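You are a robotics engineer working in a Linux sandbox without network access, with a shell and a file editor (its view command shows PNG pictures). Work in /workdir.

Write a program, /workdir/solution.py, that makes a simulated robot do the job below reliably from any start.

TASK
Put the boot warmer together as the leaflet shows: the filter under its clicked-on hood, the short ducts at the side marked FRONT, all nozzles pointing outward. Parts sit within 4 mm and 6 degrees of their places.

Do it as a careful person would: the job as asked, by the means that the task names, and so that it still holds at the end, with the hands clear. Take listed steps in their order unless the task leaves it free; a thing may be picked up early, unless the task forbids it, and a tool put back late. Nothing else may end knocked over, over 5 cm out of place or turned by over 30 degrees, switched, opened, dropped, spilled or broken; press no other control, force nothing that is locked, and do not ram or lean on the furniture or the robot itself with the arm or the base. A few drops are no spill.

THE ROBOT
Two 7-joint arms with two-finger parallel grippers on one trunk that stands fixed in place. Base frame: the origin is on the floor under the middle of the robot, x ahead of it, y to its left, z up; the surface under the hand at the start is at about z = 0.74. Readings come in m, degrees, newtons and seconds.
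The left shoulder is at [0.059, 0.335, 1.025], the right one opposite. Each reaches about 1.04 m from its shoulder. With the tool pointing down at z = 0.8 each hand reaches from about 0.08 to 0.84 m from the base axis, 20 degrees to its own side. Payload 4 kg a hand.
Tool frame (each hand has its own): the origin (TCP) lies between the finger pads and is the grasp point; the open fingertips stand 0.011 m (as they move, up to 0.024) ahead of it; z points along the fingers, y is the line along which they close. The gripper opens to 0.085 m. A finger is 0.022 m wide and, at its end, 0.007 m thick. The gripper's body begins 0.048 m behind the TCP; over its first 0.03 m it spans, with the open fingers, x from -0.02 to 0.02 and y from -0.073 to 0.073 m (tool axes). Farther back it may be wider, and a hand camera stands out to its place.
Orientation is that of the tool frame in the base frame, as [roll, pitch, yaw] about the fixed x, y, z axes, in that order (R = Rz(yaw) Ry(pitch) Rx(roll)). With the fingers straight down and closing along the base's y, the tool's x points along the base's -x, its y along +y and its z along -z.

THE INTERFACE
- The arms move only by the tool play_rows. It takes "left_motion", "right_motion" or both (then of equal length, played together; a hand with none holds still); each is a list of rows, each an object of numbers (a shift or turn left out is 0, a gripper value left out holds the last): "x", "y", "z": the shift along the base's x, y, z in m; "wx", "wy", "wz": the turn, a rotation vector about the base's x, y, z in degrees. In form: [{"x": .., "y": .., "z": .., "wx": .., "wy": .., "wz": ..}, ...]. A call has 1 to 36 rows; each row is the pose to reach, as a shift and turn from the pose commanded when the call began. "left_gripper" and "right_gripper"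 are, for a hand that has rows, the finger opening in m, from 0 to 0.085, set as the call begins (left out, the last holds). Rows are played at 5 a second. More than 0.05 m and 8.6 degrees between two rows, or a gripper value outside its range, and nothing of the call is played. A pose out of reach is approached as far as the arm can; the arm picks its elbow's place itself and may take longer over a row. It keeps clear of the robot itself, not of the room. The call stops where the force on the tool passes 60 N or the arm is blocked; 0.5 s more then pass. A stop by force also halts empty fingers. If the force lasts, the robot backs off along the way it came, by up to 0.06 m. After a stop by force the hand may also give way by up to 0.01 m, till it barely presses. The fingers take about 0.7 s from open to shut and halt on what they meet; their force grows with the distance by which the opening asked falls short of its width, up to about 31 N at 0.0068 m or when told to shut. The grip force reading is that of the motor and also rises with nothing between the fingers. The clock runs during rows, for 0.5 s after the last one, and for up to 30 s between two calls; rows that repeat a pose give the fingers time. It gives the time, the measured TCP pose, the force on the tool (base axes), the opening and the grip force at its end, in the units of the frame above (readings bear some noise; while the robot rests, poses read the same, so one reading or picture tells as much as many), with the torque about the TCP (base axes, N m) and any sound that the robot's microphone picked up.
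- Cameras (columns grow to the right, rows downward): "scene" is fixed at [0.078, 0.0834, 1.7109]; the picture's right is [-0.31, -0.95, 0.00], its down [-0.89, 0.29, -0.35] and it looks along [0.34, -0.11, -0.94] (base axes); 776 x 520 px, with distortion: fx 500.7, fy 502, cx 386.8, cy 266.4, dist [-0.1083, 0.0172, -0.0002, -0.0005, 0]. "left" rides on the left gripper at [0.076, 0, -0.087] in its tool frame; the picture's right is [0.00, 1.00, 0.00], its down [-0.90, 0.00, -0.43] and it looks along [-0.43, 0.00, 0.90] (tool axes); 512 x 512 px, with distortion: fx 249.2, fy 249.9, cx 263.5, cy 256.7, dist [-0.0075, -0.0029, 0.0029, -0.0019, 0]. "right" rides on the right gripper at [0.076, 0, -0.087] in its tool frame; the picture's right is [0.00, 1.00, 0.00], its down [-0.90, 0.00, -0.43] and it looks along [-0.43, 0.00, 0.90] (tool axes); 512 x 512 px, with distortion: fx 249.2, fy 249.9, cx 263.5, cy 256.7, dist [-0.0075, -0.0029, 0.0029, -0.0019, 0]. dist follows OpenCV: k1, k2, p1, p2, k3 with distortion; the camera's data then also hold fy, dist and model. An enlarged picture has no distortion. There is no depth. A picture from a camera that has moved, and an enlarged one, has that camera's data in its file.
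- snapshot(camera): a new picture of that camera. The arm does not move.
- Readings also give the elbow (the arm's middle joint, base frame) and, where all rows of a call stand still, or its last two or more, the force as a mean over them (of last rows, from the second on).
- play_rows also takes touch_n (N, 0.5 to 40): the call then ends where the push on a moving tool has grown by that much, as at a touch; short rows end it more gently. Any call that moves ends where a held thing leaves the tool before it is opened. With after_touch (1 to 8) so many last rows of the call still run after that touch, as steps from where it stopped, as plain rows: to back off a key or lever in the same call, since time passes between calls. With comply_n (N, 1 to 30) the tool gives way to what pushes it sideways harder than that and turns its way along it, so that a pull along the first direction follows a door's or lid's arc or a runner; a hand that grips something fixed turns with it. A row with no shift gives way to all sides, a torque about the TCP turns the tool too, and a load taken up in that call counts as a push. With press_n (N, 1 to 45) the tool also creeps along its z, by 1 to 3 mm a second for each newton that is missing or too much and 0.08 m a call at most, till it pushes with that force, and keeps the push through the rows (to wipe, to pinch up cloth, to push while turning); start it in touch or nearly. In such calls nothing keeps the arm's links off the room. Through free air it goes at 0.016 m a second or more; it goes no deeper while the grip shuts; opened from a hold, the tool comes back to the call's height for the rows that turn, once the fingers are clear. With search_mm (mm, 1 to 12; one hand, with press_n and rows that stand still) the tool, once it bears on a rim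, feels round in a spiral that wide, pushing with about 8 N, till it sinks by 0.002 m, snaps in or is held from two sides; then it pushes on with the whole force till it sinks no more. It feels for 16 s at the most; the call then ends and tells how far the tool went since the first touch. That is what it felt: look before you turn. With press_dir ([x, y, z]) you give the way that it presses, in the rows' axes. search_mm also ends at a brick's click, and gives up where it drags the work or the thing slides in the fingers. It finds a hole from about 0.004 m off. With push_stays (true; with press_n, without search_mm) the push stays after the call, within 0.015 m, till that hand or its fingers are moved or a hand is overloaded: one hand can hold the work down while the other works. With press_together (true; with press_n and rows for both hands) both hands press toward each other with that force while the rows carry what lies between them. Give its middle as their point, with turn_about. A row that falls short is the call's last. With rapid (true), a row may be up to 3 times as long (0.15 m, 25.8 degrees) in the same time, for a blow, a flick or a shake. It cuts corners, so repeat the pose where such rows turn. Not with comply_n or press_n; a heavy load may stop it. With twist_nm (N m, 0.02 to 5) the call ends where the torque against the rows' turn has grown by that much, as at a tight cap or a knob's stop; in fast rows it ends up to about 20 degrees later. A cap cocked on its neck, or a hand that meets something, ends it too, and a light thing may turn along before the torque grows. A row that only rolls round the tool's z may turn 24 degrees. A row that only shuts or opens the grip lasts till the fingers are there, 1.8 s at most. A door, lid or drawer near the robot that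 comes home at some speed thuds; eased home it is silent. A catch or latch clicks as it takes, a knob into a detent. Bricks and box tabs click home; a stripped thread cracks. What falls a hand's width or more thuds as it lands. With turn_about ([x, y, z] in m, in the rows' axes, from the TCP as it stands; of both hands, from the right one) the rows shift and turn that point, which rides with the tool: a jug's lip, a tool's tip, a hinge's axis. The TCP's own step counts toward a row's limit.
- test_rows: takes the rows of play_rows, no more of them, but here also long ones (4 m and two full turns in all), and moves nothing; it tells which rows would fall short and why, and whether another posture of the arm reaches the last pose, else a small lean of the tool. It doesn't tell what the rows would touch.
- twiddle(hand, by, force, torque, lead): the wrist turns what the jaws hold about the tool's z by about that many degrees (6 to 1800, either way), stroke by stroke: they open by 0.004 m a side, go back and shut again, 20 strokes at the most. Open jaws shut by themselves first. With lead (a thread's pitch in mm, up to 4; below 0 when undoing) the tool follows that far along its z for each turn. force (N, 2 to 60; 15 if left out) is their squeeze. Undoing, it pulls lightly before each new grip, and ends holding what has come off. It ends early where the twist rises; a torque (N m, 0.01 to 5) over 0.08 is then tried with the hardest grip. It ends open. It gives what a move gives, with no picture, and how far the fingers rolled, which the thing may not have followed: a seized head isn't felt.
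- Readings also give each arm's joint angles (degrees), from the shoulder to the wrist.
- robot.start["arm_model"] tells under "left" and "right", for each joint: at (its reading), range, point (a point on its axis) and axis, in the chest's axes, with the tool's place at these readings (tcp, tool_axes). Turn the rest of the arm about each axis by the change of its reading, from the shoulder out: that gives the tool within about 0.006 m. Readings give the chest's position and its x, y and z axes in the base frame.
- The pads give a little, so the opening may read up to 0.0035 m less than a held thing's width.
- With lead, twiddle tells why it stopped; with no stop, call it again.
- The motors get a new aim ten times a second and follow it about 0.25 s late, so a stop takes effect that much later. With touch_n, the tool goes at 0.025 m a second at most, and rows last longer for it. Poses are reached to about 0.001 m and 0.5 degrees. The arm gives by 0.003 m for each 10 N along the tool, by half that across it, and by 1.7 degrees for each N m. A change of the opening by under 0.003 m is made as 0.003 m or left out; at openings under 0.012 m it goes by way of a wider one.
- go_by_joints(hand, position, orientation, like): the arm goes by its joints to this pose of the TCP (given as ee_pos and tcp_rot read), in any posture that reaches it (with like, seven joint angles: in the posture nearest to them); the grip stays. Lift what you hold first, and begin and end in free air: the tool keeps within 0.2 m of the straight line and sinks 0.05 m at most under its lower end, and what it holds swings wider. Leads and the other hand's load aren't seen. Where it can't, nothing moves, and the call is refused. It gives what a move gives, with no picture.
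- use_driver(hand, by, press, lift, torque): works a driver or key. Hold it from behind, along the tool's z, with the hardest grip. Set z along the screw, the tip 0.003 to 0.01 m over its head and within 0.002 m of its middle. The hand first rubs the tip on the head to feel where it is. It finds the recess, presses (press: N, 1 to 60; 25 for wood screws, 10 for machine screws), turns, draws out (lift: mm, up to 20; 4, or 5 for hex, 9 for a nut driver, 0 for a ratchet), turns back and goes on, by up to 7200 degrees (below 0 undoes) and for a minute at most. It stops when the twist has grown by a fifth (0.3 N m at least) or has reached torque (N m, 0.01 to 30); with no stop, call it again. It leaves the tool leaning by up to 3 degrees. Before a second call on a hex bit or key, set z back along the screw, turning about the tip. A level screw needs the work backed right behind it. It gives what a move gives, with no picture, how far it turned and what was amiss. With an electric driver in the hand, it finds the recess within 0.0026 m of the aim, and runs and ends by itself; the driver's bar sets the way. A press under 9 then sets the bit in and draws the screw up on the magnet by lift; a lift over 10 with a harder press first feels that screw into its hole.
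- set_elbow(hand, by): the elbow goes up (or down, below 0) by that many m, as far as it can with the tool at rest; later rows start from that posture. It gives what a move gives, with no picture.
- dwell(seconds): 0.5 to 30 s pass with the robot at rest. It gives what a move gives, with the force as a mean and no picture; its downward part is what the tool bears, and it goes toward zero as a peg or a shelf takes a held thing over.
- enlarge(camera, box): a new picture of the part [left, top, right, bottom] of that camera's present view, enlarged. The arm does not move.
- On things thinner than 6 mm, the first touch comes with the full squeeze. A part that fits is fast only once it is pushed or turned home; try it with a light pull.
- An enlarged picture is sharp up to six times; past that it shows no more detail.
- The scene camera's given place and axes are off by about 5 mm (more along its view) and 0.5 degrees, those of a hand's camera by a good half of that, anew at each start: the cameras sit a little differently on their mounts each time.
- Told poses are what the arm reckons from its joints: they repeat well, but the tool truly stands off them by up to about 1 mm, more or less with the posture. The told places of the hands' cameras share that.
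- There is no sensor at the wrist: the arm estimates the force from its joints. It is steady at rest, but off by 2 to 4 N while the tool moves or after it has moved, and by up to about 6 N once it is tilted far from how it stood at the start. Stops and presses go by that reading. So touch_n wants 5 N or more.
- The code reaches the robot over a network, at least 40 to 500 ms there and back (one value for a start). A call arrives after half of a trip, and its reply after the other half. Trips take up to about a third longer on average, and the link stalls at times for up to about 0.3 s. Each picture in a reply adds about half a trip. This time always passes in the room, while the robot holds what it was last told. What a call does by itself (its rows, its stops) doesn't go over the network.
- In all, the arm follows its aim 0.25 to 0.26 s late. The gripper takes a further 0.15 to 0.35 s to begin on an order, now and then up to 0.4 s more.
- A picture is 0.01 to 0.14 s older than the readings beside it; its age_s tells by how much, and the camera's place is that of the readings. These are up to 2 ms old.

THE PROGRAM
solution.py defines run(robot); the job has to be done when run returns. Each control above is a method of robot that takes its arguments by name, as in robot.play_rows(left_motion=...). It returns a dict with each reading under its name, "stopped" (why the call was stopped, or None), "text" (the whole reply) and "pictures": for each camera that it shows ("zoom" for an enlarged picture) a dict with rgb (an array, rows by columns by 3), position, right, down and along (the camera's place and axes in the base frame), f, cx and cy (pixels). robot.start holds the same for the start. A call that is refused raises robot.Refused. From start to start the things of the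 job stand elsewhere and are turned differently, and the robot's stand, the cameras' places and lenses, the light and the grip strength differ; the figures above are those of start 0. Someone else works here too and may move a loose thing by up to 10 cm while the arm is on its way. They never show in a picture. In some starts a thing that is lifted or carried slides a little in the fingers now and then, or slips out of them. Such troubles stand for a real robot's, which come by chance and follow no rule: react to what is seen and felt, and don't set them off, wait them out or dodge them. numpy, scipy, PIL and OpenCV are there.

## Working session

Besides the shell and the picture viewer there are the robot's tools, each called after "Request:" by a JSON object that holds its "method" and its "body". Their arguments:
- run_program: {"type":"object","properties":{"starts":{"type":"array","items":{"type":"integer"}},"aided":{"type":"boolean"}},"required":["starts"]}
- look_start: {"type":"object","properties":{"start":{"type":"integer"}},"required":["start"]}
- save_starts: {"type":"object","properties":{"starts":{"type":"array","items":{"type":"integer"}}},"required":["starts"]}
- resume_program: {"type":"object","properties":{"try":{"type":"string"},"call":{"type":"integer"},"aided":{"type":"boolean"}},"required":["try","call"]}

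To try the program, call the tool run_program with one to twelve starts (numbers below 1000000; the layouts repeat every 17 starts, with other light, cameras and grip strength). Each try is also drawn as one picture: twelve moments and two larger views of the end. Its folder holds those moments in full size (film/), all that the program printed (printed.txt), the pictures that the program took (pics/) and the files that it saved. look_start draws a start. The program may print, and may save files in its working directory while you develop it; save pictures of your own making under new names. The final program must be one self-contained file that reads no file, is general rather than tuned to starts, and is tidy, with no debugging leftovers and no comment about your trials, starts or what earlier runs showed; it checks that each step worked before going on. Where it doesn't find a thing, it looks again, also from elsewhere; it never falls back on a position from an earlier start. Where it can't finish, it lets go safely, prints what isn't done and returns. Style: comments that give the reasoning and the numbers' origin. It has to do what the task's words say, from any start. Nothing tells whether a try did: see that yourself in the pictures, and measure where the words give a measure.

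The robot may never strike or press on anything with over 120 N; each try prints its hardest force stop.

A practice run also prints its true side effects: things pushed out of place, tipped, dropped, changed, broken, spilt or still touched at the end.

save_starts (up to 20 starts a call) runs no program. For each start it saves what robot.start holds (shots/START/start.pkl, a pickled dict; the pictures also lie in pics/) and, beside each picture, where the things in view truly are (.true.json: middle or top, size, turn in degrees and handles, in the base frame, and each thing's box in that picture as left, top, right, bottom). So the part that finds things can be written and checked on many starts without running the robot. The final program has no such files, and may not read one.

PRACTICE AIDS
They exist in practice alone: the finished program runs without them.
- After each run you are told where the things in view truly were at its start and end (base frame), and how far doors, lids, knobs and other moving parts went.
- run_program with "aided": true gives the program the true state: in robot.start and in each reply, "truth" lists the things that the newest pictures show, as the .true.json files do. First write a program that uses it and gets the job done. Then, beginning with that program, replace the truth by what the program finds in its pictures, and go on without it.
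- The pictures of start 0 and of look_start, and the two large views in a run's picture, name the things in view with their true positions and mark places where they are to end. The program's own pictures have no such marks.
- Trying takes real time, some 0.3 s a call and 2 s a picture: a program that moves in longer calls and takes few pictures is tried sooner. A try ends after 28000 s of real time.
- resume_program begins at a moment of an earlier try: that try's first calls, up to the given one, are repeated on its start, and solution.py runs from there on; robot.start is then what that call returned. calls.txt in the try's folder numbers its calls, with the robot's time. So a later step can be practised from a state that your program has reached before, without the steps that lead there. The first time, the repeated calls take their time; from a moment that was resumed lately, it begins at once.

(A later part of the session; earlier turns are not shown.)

```bash
cd /workdir/dev; wc -l src/*.py; cat src/a_shapes.py src/b_vision.py
```

```text
  256 src/a_shapes.py
  222 src/b_vision.py
  337 src/c_scene.py
  233 src/d_arm.py
  155 src/e_plan.py
  368 src/f_job.py
 1571 total
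"""Put the boot warmer together as its leaflet shows.

The hand cameras survey the table, and models of the base and the ten parts are
fitted to the pictures. The places are then filled in the leaflet's order. Every
pick and every insertion is preceded by a close look and followed by a check;
whatever fails a check leads to a new survey, and the work goes on from what is
really there. Lengths are in metres unless marked MM, angles in degrees, and a
pose is a 4 x 4 matrix in the robot's base frame.
"""
import collections
import functools
import heapq
import itertools

import cv2
import numpy as np
from scipy import ndimage
from scipy.spatial import ConvexHull
from scipy.spatial.transform import Rotation

MM = 0.001
TABLE_Z = 0.74
X, Y, Z = np.eye(3)
SIDE = {"left": 1, "right": -1}


class Trouble(Exception):
    """A step did not go as expected, so the table has to be looked over again."""


# ---------------------------------------------------------------- geometry

def pose_of(position=(0, 0, 0), rotation=np.eye(3)):
    pose = np.eye(4)
    pose[:3, :3], pose[:3, 3] = rotation, position
    return pose


def turn(axis, degrees):
    return Rotation.from_rotvec(np.multiply(axis, degrees), degrees=True).as_matrix()


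def shifted(pose, shift):
    return pose_of(shift) @ pose


def inverse(pose):
    return np.linalg.inv(pose)


def carry(pose, points):
    return points @ pose[:3, :3].T + pose[:3, 3]


def unit(vectors):
    return vectors / (np.linalg.norm(vectors, axis=-1, keepdims=True) + 1e-12)


def wrap(degrees):
    return (degrees + 180) % 360 - 180


def bearing(vector):
    return np.degrees(np.arctan2(vector[1], vector[0]))


def turn_between(a, b):
    """Rotation vector (degrees, base axes) that takes pose a's axes to pose b's."""
    return Rotation.from_matrix(b[:3, :3] @ a[:3, :3].T).as_rotvec(degrees=True)


def apart(a, b):
    """Distance and angle between two poses."""
    return np.linalg.norm(a[:3, 3] - b[:3, 3]), np.linalg.norm(turn_between(a, b))


def box(xs, ys, zs):
    return list(itertools.product(xs, ys, zs))


def rounded(half_x, half_y, radius):
    """Anticlockwise outline of a rectangle with rounded corners."""
    angles = np.radians([a + b for a in (0, 90, 180, 270) for b in (0, 30, 60, 90)])
    corners = np.repeat([(1, 1), (-1, 1), (-1, -1), (1, -1)], 4, axis=0)
    return corners * [half_x - radius, half_y - radius] + radius * np.c_[np.cos(angles), np.sin(angles)]


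def prism(outline, *heights):
    return [(x, y, z) for x, y in outline for z in heights]


def patch(centre, along, across):
    """Corners of a rectangle on a face whose outward normal is along x across."""
    return [centre + a * along + b * across for a, b in ((1, 1), (-1, 1), (-1, -1), (1, -1))]


class Shape:
    """A union of convex solids with dark patches (holes, slits) on its faces, given in mm.

    Points sampled along the edges serve both for matching pictures and for
    collision tests: two convex solids overlap only if an edge of one enters the other.
    """

    def __init__(self, solids, patches=(), spacing=2.5):
        self.solids = [np.array(solid, float) * MM for solid in solids]
        self.planes, edges = [], []
        for corners in self.solids:
            hull = ConvexHull(corners)
            self.planes.append(np.unique(hull.equations.round(7), axis=0))
            normals = hull.equations[:, :3]
            for i, (triangle, neighbours) in enumerate(zip(hull.simplices, hull.neighbors)):
                edges += [(*corners[np.delete(triangle, k)], normals[i], normals[j], np.zeros(3))
                          for k, j in enumerate(neighbours) if j > i and normals[i] @ normals[j] < 0.9999]
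        for corners in patches:
            corners = np.array(corners, float) * MM
            normal = unit(np.cross(corners[1] - corners[0], corners[2] - corners[1]))
            edges += [(a, b, normal, normal, unit(np.cross(normal, b - a)))
                      for a, b in zip(corners, np.roll(corners, -1, axis=0))]
        samples = []
        for a, b, first, second, dark in edges:
            count = int(np.ceil(np.linalg.norm(b - a) / (spacing * MM)))
            samples += [(a + (b - a) * (i + 0.5) / count, unit(b - a), first, second, dark) for i in range(count)]
        points, tangents, first, second, dark = np.array(samples).transpose(1, 0, 2)
        # Where two solids meet, their edges are no edges of the whole.
        step = 0.1 * MM * (first - second)
        real = (np.minimum(self.distance(points + step), self.distance(points - step)) > -0.01 * MM)
        self.points, self.tangents, self.dark_side = points[real], tangents[real], dark[real]
        self.normals = first[real], second[real]
        self.corners = np.vstack(self.solids)
        self.centre = (self.corners.min(0) + self.corners.max(0)) / 2
        self.radius = np.linalg.norm(self.corners - self.centre, axis=1).max()

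    def distance(self, points):
        """Signed distance of points from the shape (a lower bound beside its edges)."""
        return np.min([(points @ p[:, :3].T + p[:, 3]).max(-1) for p in self.planes], axis=0)

    def entry(self, origin, points, grow):
        """Where rays from origin enter the grown shape: 1 at the given points, inf for a miss."""
        nearest = np.full(len(points), np.inf)
        for planes in self.planes:
            slope = (points - origin) @ planes[:, :3].T + 1e-12
            crossing = (grow - planes[:, :3] @ origin - planes[:, 3]) / slope
            enter = np.where(slope < 0, crossing, 0).max(1)
            leave = np.where(slope > 0, crossing, np.inf).min(1)
            nearest = np.minimum(nearest, np.where(enter < leave, enter, np.inf))
        return nearest


class Body:
    """A shape at a pose; kind names its entry in SHAPES, or is None for a hand."""

    def __init__(self, kind, pose, shape=None):
        self.kind, self.pose, self.shape = kind, pose, shape or SHAPES[kind]

    def at(self, pose):
        return Body(self.kind, pose, self.shape)

    @property
    def centre(self):
        return carry(self.pose, self.shape.centre)

    @property
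    def corners(self):
        return carry(self.pose, self.shape.corners)

    def entry(self, origin, points, grow=0.0):
        local = inverse(self.pose)
        return self.shape.entry(carry(local, origin), carry(local, points), grow)

    def clearance(self, others, limit=20 * MM):
        """Smallest gap to the other bodies, counted up to limit."""
        for other in others:
            for a, b in ((self, other), (other, self)):
                points = carry(inverse(b.pose) @ a.pose, a.shape.points)
                low, high = b.shape.corners.min(0) - limit, b.shape.corners.max(0) + limit
                points = points[((points > low) & (points < high)).all(1)]
                if len(points):
                    limit = min(limit, b.shape.distance(points).min())
                if limit < 0:
                    return limit
        return limit


# ---------------------------------------------------------------- the things
# Sizes in mm, measured in close pictures. Each frame has its origin in the middle
# of the underside as assembled. The base's FRONT and a nozzle's mouth lie toward -y.

BASE_TOP = 56
SOCKET_X, SOCKET_Y = 64, 42
SPIGOT = 16
SOCKETS = [(sx * SOCKET_X, sy * SOCKET_Y) for sy in (1, -1) for sx in (1, -1)]
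LABEL = np.array([0, -66, BASE_TOP])


def duct_shape(height):
    return Shape([prism(rounded(12.8, 18.8, 4), 0, SPIGOT), prism(rounded(16.3, 22.3, 6), SPIGOT, height)],
                 [prism(rounded(13.7, 19.7, 4), height), prism(rounded(10.2, 16.2, 2)[::-1], 0)])


def nozzle_shape():
    collar = [(-22.5, SPIGOT), (22.5, SPIGOT), (22.5, 37), (-22.5, 37)]
    head = [(-22.5, 37), (22.5, 37), (22.5, 46.5), (21, 52.5), (19, 56), (9, 71), (6, 74.3), (2, 76),
            (-33.5, 87.6), (-38.4, 84.7), (-43.3, 78), (-44.8, 74.5), (-43.3, 70)]
    slits = [patch(np.array([side * 16.3, y, z]), 1.2 * side * Y, 6 * Z) for side in (1, -1)
             for y, z in ((-28.5, 72), (-20.3, 66.6), (-12.2, 61.2), (-4, 55.8))]
    bodies = [[(x, y, z) for y, z in profile for x in (-16.3, 16.3)] for profile in (collar, head)]
    return Shape([prism(rounded(12.8, 18.8, 4), 0, SPIGOT)] + bodies, slits)


SHAPES = {
    "base": Shape([box((-99.8, 99.8), (-77.8, 77.8), (0, BASE_TOP))],
                  [patch(np.array([x, y, BASE_TOP]), 13.5 * X, 19.45 * Y) for x, y in SOCKETS]
                  + [patch(BASE_TOP * Z, 7.7 * X, 30.75 * Y)], spacing=3.5),
    "filter": Shape([box((-7, 7), (-30, 30), (0, 50))],
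                    [patch(25 * Z + 7 * side * X, 24 * side * Y, 19 * Z) for side in (1, -1)]),
    "hood": Shape([box((-12.5, 12.5), (-35.5, 35.5), (0, 21))],
                  [patch(21 * Z + 6.5 * i * Y, 8 * X, 1.25 * Y) for i in range(-4, 5)]
                  + [patch(0 * Z, 9 * X, -32 * Y)]),
    "long duct": duct_shape(121),
    "short duct": duct_shape(66),
    "nozzle": nozzle_shape(),
}


def finger_reach(gap):
    """How far the fingertips stand ahead of the TCP: they swing on 57 mm links."""
    return (24 - 57.15 + np.sqrt(57.15 ** 2 - (gap / MM / 2 - 6) ** 2)) * MM


@functools.cache
def hand_shape(gap_mm):
    """The hand in its tool frame, from the data sheet and from pictures of one hand by the other."""
    inner, tip = gap_mm / 2, finger_reach(gap_mm * MM) / MM
    solids = [box((-20, 20), (-43, 43), (-96, -46)),              # palm
              prism(rounded(42, 42, 24), -310, -96),              # wrist
              box((-55, -32), (-16, 16), (-121, -80)),            # plug
              box((62, 98), (-13, 13), (-135, -79)),              # camera
              box((30, 75), (-46, 46), (-163, -135))]             # its mount
    for s in (1, -1):
        finger = [(0, 0), (7, 0), (14, -9), (14, -37.5), (0, -37.5)]
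        links = [(inner, tip - 37.5), (inner + 16, tip - 37.5), (inner + 30, tip - 47),
                 (73, -65), (73, -95), (8, -95), (8, -55)]
        solids.append([(x, s * (inner + y), tip + z) for x in (-11, 11) for y, z in finger])
        solids.append([(x, s * y, z) for x in (-20, 20) for y, z in links])
    return Shape(solids, spacing=5)


def hand_body(tool, gap):
    return Body(None, tool, hand_shape(int(round(gap / MM))))


def pads_body(tool, gap):
    """The two finger pads alone, as exactly as a camera sees them: plates with rounded corners."""
    inner, tip = gap / MM / 2, finger_reach(gap) / MM
    profile = [(x, tip - 20 + z) for x, z in rounded(11, 20, 5) if z > 0] + [(-11, tip - 37.5), (11, tip - 37.5)]
    return Body(None, tool, Shape([[(x, s * y, z) for x, z in profile for y in (inner, inner + 6.7)] for s in (1, -1)]))
# ---------------------------------------------------------------- pictures

OTHER, TABLE, WHITE, GREY, TEAL, ORANGE, UNSEEN = range(7)
COLOUR = {"base": WHITE, "filter": TEAL, "nozzle": ORANGE, "long duct": GREY, "short duct": GREY, "hood": GREY}


def hue_and_light(rgb):
    """log(red / green), log(blue / green) and the log of the brightness."""
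    log = np.log(cv2.GaussianBlur(rgb.astype(np.float32), (0, 0), 1.0) + 4)
    return np.dstack([log[..., 0] - log[..., 1], log[..., 2] - log[..., 1], log.mean(2)])


def told_pose(picture):
    left, _, right = np.linalg.svd(np.column_stack([picture[axis] for axis in ("right", "down", "along")]))
    return pose_of(picture["position"], left @ right)


class Camera:
    """What is learnt about one hand camera: the table's colour in it and the error of its mount."""

    def __init__(self, picture):
        # The green table is the least red large area in the half that the fingers leave free.
        pixels = hue_and_light(picture["rgb"][:256]).reshape(-1, 3)
        pixels = pixels[pixels[:, 2] > np.percentile(pixels[:, 2], 90) - 1.2]
        self.table = np.median(pixels[pixels[:, 0] < np.percentile(pixels[:, 0], 8) + 0.03], axis=0)
        self.error = np.zeros(6)

    @property
    def correction(self):
        return pose_of(self.error[:3], Rotation.from_rotvec(self.error[3:]).as_matrix())


class View:
    """An undistorted picture with a colour class for each pixel; the robot's hands are UNSEEN."""

    def __init__(self, picture, camera, hands):
        self.camera, self.told = camera, told_pose(picture)
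        self.focal, self.middle = picture["f"], np.array([picture["cx"], picture["cy"]])
        self.rgb = picture["rgb"].astype(np.float32)
        red, blue, light = (hue_and_light(self.rgb) - camera.table).transpose(2, 0, 1)
        # Taken relative to the table's, these don't depend on the light or the colour cast. The limits lie
        # midway between the materials' measured values; shade makes the table less blue, and glare more.
        self.labels = np.select([red > 0.4, (red < -0.11) & (light > -1.8),
                                 (blue > 0.16 + 0.15 * light) & ((red < 0.075) | (light < -0.9)),
                                 red < 0.062, blue > red - 0.09],
                                [ORANGE, TEAL, GREY, TABLE, WHITE], OTHER).astype(np.uint8)
        for hand in hands:
            self.labels[self.silhouette(hand, 2 * MM)] = UNSEEN

    @property
    def pose(self):
        return self.told @ self.camera.correction

    def project(self, points):
        local = carry(inverse(self.pose), points)
        depth = local[..., 2:]
        return self.middle + self.focal * local[..., :2] / np.maximum(depth, MM), depth[..., 0]

    def silhouette(self, body, margin):
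        """The pixels that the body covers when grown by margin."""
        mask = np.zeros(self.rgb.shape[:2], np.uint8)
        for solid in body.shape.solids:
            pixels, depth = self.project(carry(body.pose, solid))
            if depth.min() > 5 * MM:
                outline = cv2.convexHull(pixels.round().astype(np.int32))
                cv2.fillConvexPoly(mask, outline, 1)
                cv2.polylines(mask, [outline], True, 1, int(2 * margin * self.focal / max(depth.mean(), 0.15)) + 1)
        return mask > 0

    def onto_plane(self, image, grid, height, outside=0):
        """An image of this view as it falls on the grid's cells at that height."""
        lens = np.array([[self.focal, 0, self.middle[0]], [0, self.focal, self.middle[1]], [0, 0, 1]])
        cells = np.array([[0, grid.step, grid.origin[0]], [grid.step, 0, grid.origin[1]], [0, 0, height], [0, 0, 1]])
        return cv2.warpPerspective(image, lens @ inverse(self.pose)[:3] @ cells, grid.size[::-1],
                                   flags=cv2.WARP_INVERSE_MAP | cv2.INTER_NEAREST, borderValue=outside)

    def first_entry(self, bodies, points, grow):
        """Where the rays to the points first enter any of the bodies (1 at the points)."""
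        origin, first = self.pose[:3, 3], np.full(len(points), np.inf)
        rays = unit(points - origin)
        for body in bodies:
            near = np.linalg.norm(np.cross(rays, body.centre - origin), axis=1) < body.shape.radius + 2 * grow
            if near.any():
                first[near] = np.minimum(first[near], body.entry(origin, points[near], grow))
        return first

    def tally(self, body, others):
        """Labels seen on the body and just around it, where no other body is in the way."""
        pixels, depth = self.project(body.corners)
        size = np.array(self.labels.shape[::-1])
        margin = 6 * MM * self.focal / max(depth.min(), MM)
        low, high = np.maximum(pixels.min(0) - margin, 0), np.minimum(pixels.max(0) + margin, size - 1)
        if depth.min() < 20 * MM or (high <= low).any():
            return np.zeros((2, UNSEEN))
        stride = np.sqrt(np.prod(high - low) / 1200)
        pixels = np.stack(np.meshgrid(*(np.arange(a, b, stride) for a, b in zip(low, high))), -1).reshape(-1, 2)
        labels = self.labels[tuple(pixels.round().astype(int).T[::-1])]
        points = carry(self.pose, np.c_[(pixels - self.middle) / self.focal, np.ones(len(pixels))])
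        core, skin, halo = (body.entry(self.pose[:3, 3], points, grow * MM) for grow in (-1, 1.5, 5))
        blocked = self.first_entry(others, points, MM)
        on, around = core < blocked, np.isinf(skin) & np.isfinite(halo) & np.isinf(blocked)
        area = (stride * depth.mean() / self.focal / MM) ** 2
        return np.array([np.bincount(labels[where], minlength=UNSEEN + 1)[:UNSEEN] * area for where in (on, around)])

    def match(self, body, others, span, by_colour):
        """Find the body's edges within span of where they should be.

        By colour, only the outline is sought, as the end of the body's colour class: rough,
        but hard to mislead. Else all edges are, as the steepest change in the picture.
        Returns the edge points, how their pixels answer to a shift (px/m) and the misses (px, else nan).
        """
        shape, axes, origin = body.shape, body.pose[:3, :3], self.pose[:3, 3]
        points, dark = carry(body.pose, shape.points), shape.dark_side @ axes.T
        first, second = (normals @ axes.T for normals in shape.normals)
        sight = unit(origin - points)
        facing = np.array([(sight * first).sum(1), (sight * second).sum(1)])
        outline = facing.prod(0) < 0
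        crease = (facing.min(0) > 0.15) & (((first * second).sum(1) < 0.5) | dark.any(1))
        pixels, depth = self.project(points)
        framed = (depth > 20 * MM) & ((pixels > 3) & (pixels < np.array(self.labels.shape[::-1]) - 4)).all(1)
        keep = np.flatnonzero(framed & (outline if by_colour else outline | crease))
        across = unit(np.cross(shape.tangents @ axes.T, sight))
        across *= np.where((across * np.where(dark.any(1)[:, None], dark, first + second)).sum(1) < 0, -1, 1)[:, None]
        if by_colour:
            keep = keep[np.isinf(body.entry(origin, points[keep] + 0.6 * MM * across[keep]))]
        else:
            keep = keep[body.entry(origin, points[keep], -0.2 * MM) > 1]
        keep = keep[self.first_entry(others, points[keep], 0.5 * MM) > 1 - MM / depth[keep]]
        if not len(keep):
            return np.zeros((0, 3)), np.zeros((0, 3)), np.zeros(0)
        points, pixels, depth, across = points[keep], pixels[keep], depth[keep], across[keep]
        # "across" is normal to the plane through the camera and the edge, so also to the edge's image.
        planar = across @ self.pose[:3, :2]
        normals = unit(planar)
        response = across * (self.focal / depth / np.linalg.norm(planar, axis=1))[:, None]
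        reach = max(span * self.focal / np.median(depth), 2)
        step = max(reach / 12, 0.5)
        offsets = np.arange(-np.ceil(reach / step) - 4, np.ceil(reach / step) + 5) * step
        line = (pixels[:, None] + offsets[:, None] * normals[:, None]).astype(np.float32)
        labels = cv2.remap(self.labels, line, None, cv2.INTER_NEAREST, borderValue=UNSEEN)
        if by_colour:
            evidence = (labels == COLOUR[body.kind]).astype(float)
            strength = -ndimage.gaussian_filter1d(evidence, 2, axis=1, order=1) / 0.15
        else:
            sideways = (1.5 * normals[:, None, ::-1] * [1, -1]).astype(np.float32)
            rgb = sum(cv2.remap(self.rgb, line + k * sideways, None, cv2.INTER_LINEAR) for k in (-1, 0, 1)) / 3
            slope = ndimage.gaussian_filter1d(rgb, 1.5, axis=1, order=1)
            strength = np.where(dark[keep].any(1)[:, None], -slope.sum(2) / 1.7, np.linalg.norm(slope, axis=2))
            # An edge counts from a slope of 1 % of the brightness a sample; grain gives less.
            strength /= 0.01 * (rgb.mean((1, 2))[:, None] + 30)
        strength[ndimage.maximum_filter1d(labels == UNSEEN, 7, axis=1)] = np.nan
        best = 4 + np.argmax(np.nan_to_num(strength * np.exp(-0.5 * (offsets / reach) ** 2))[:, 4:-4], axis=1)
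        before, peak, after = (strength[np.arange(len(best)), best + k] for k in (-1, 0, 1))
        found = (peak > 1) & (peak >= before) & (peak > after)
        misses = offsets[best] + 0.5 * step * (before - after) / np.where(found, before - 2 * peak + after, 1)
        judged = ~np.isnan(strength[:, len(offsets) // 2])
        return points[judged], response[judged], np.where(found, misses, np.nan)[judged]


def agreement(body, views, others):
    """How well the pictures bear a body out (up to 1), and the area of it that they show (mm2).

    Half is for its colour filling the outline and ending there, half for its edges being in place.
    """
    on, around = sum(view.tally(body, others) for view in views)
    colour = COLOUR[body.kind]
    # Dark panels, slits and holes belong to any part, as long as its own colour shows too.
    own = on[colour] + (min(on[GREY], 2 * on[colour]) if colour != GREY else 0)
    filling = own / (on.sum() + 1) - around[colour] / (around.sum() + 1)
    _, response, misses = map(np.concatenate, zip(*(view.match(body, others, MM, False) for view in views)))
    in_place = abs(misses) < np.maximum(0.8, 0.6 * MM * np.linalg.norm(response, axis=1))
    return (filling + in_place.sum() / (len(misses) + 5)) / 2, on.sum()


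# Search spans in mm: first for the outline by colour, then for all edges.
ROUGH = [(9, True), (6, True), (3, True), (2, True)]
FINE = [(1.8, False), (1.2, False), (0.8, False), (0.8, False)]
# How far a fit may go from its first guess: x, y, z (mm) and turns about them (degrees).
STANDING = (20, 20, 0.05, 0.05, 0.05, 20)
FREE = (20, 20, 20, 20, 20, 20)
# The data sheet gives the hand cameras' places as off by about 3 mm (more along the view) and 0.3 degrees.
MOUNT_SLACK = (2.5, 2.5, 5, 0.3, 0.3, 0.3)
IN_SI = np.repeat([MM, np.pi / 180], 3)


def fit(body, views, others, slack, rounds=ROUGH + FINE, axes=np.eye(3), cameras=(), fixed=()):
    """Move the body till its edges lie on those in the views; the cameras given are corrected with it.

    fixed are pairs of a view and a body of known pose in it, which bear on the cameras alone.
    Returns the moved body and the median distance (mm) from its edges to those found.
    """
    spread = np.concatenate([slack * IN_SI] + [MOUNT_SLACK * IN_SI] * len(cameras))
    state = np.concatenate([np.zeros(6)] + [camera.error for camera in cameras])
    start, centre, residue = body.pose, body.centre, np.inf
    for span, by_colour in rounds:
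        rows, misses, scales = [], [], []
        for view, target in [(view, body) for view in views] + list(fixed):
            points, response, miss = view.match(target, others, span * MM, by_colour)
            row = np.zeros((len(miss), len(state)))
            row[:, :6] = np.c_[response @ axes, np.cross(points - body.centre, response) @ axes] * (target is body)
            if view.camera in cameras:
                first, eye = 6 + 6 * cameras.index(view.camera), view.pose
                row[:, first:first + 6] = -np.c_[response @ eye[:3, :3],
                                                 np.cross(points - eye[:3, 3], response) @ eye[:3, :3]]
            rows.append(row), misses.append(miss), scales.append(np.linalg.norm(response, axis=1) * MM)
        found = ~np.isnan(np.concatenate(misses))
        rows, misses, scales = (np.concatenate(column)[found] for column in (rows, misses, scales))
        if len(misses) < 12:
            return body, np.inf
        # Neighbouring samples share their errors, so each counts as good to 1.5 px only.
        change, weights = np.zeros(len(state)), np.full(len(misses), 1 / 1.5 ** 2)
        for _ in range(5):
            change = np.linalg.solve(rows.T * weights @ rows + np.diag(spread ** -2),
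                                     rows.T * weights @ misses - state / spread ** 2)
            left = misses - rows @ change
            weights = 1 / 1.5 ** 2 / (1 + (left / np.maximum(0.4 * span * scales, 4 if by_colour else 1)) ** 2) ** 2
        state, residue = state + change, np.median(abs(left) / scales)
        spin = Rotation.from_rotvec(axes @ state[3:6]).as_matrix()
        body = body.at(pose_of(centre + axes @ state[:3] - spin @ centre, spin) @ start)
        for camera, error in zip(cameras, state[6:].reshape(-1, 6)):
            camera.error = error
    return body, residue
```

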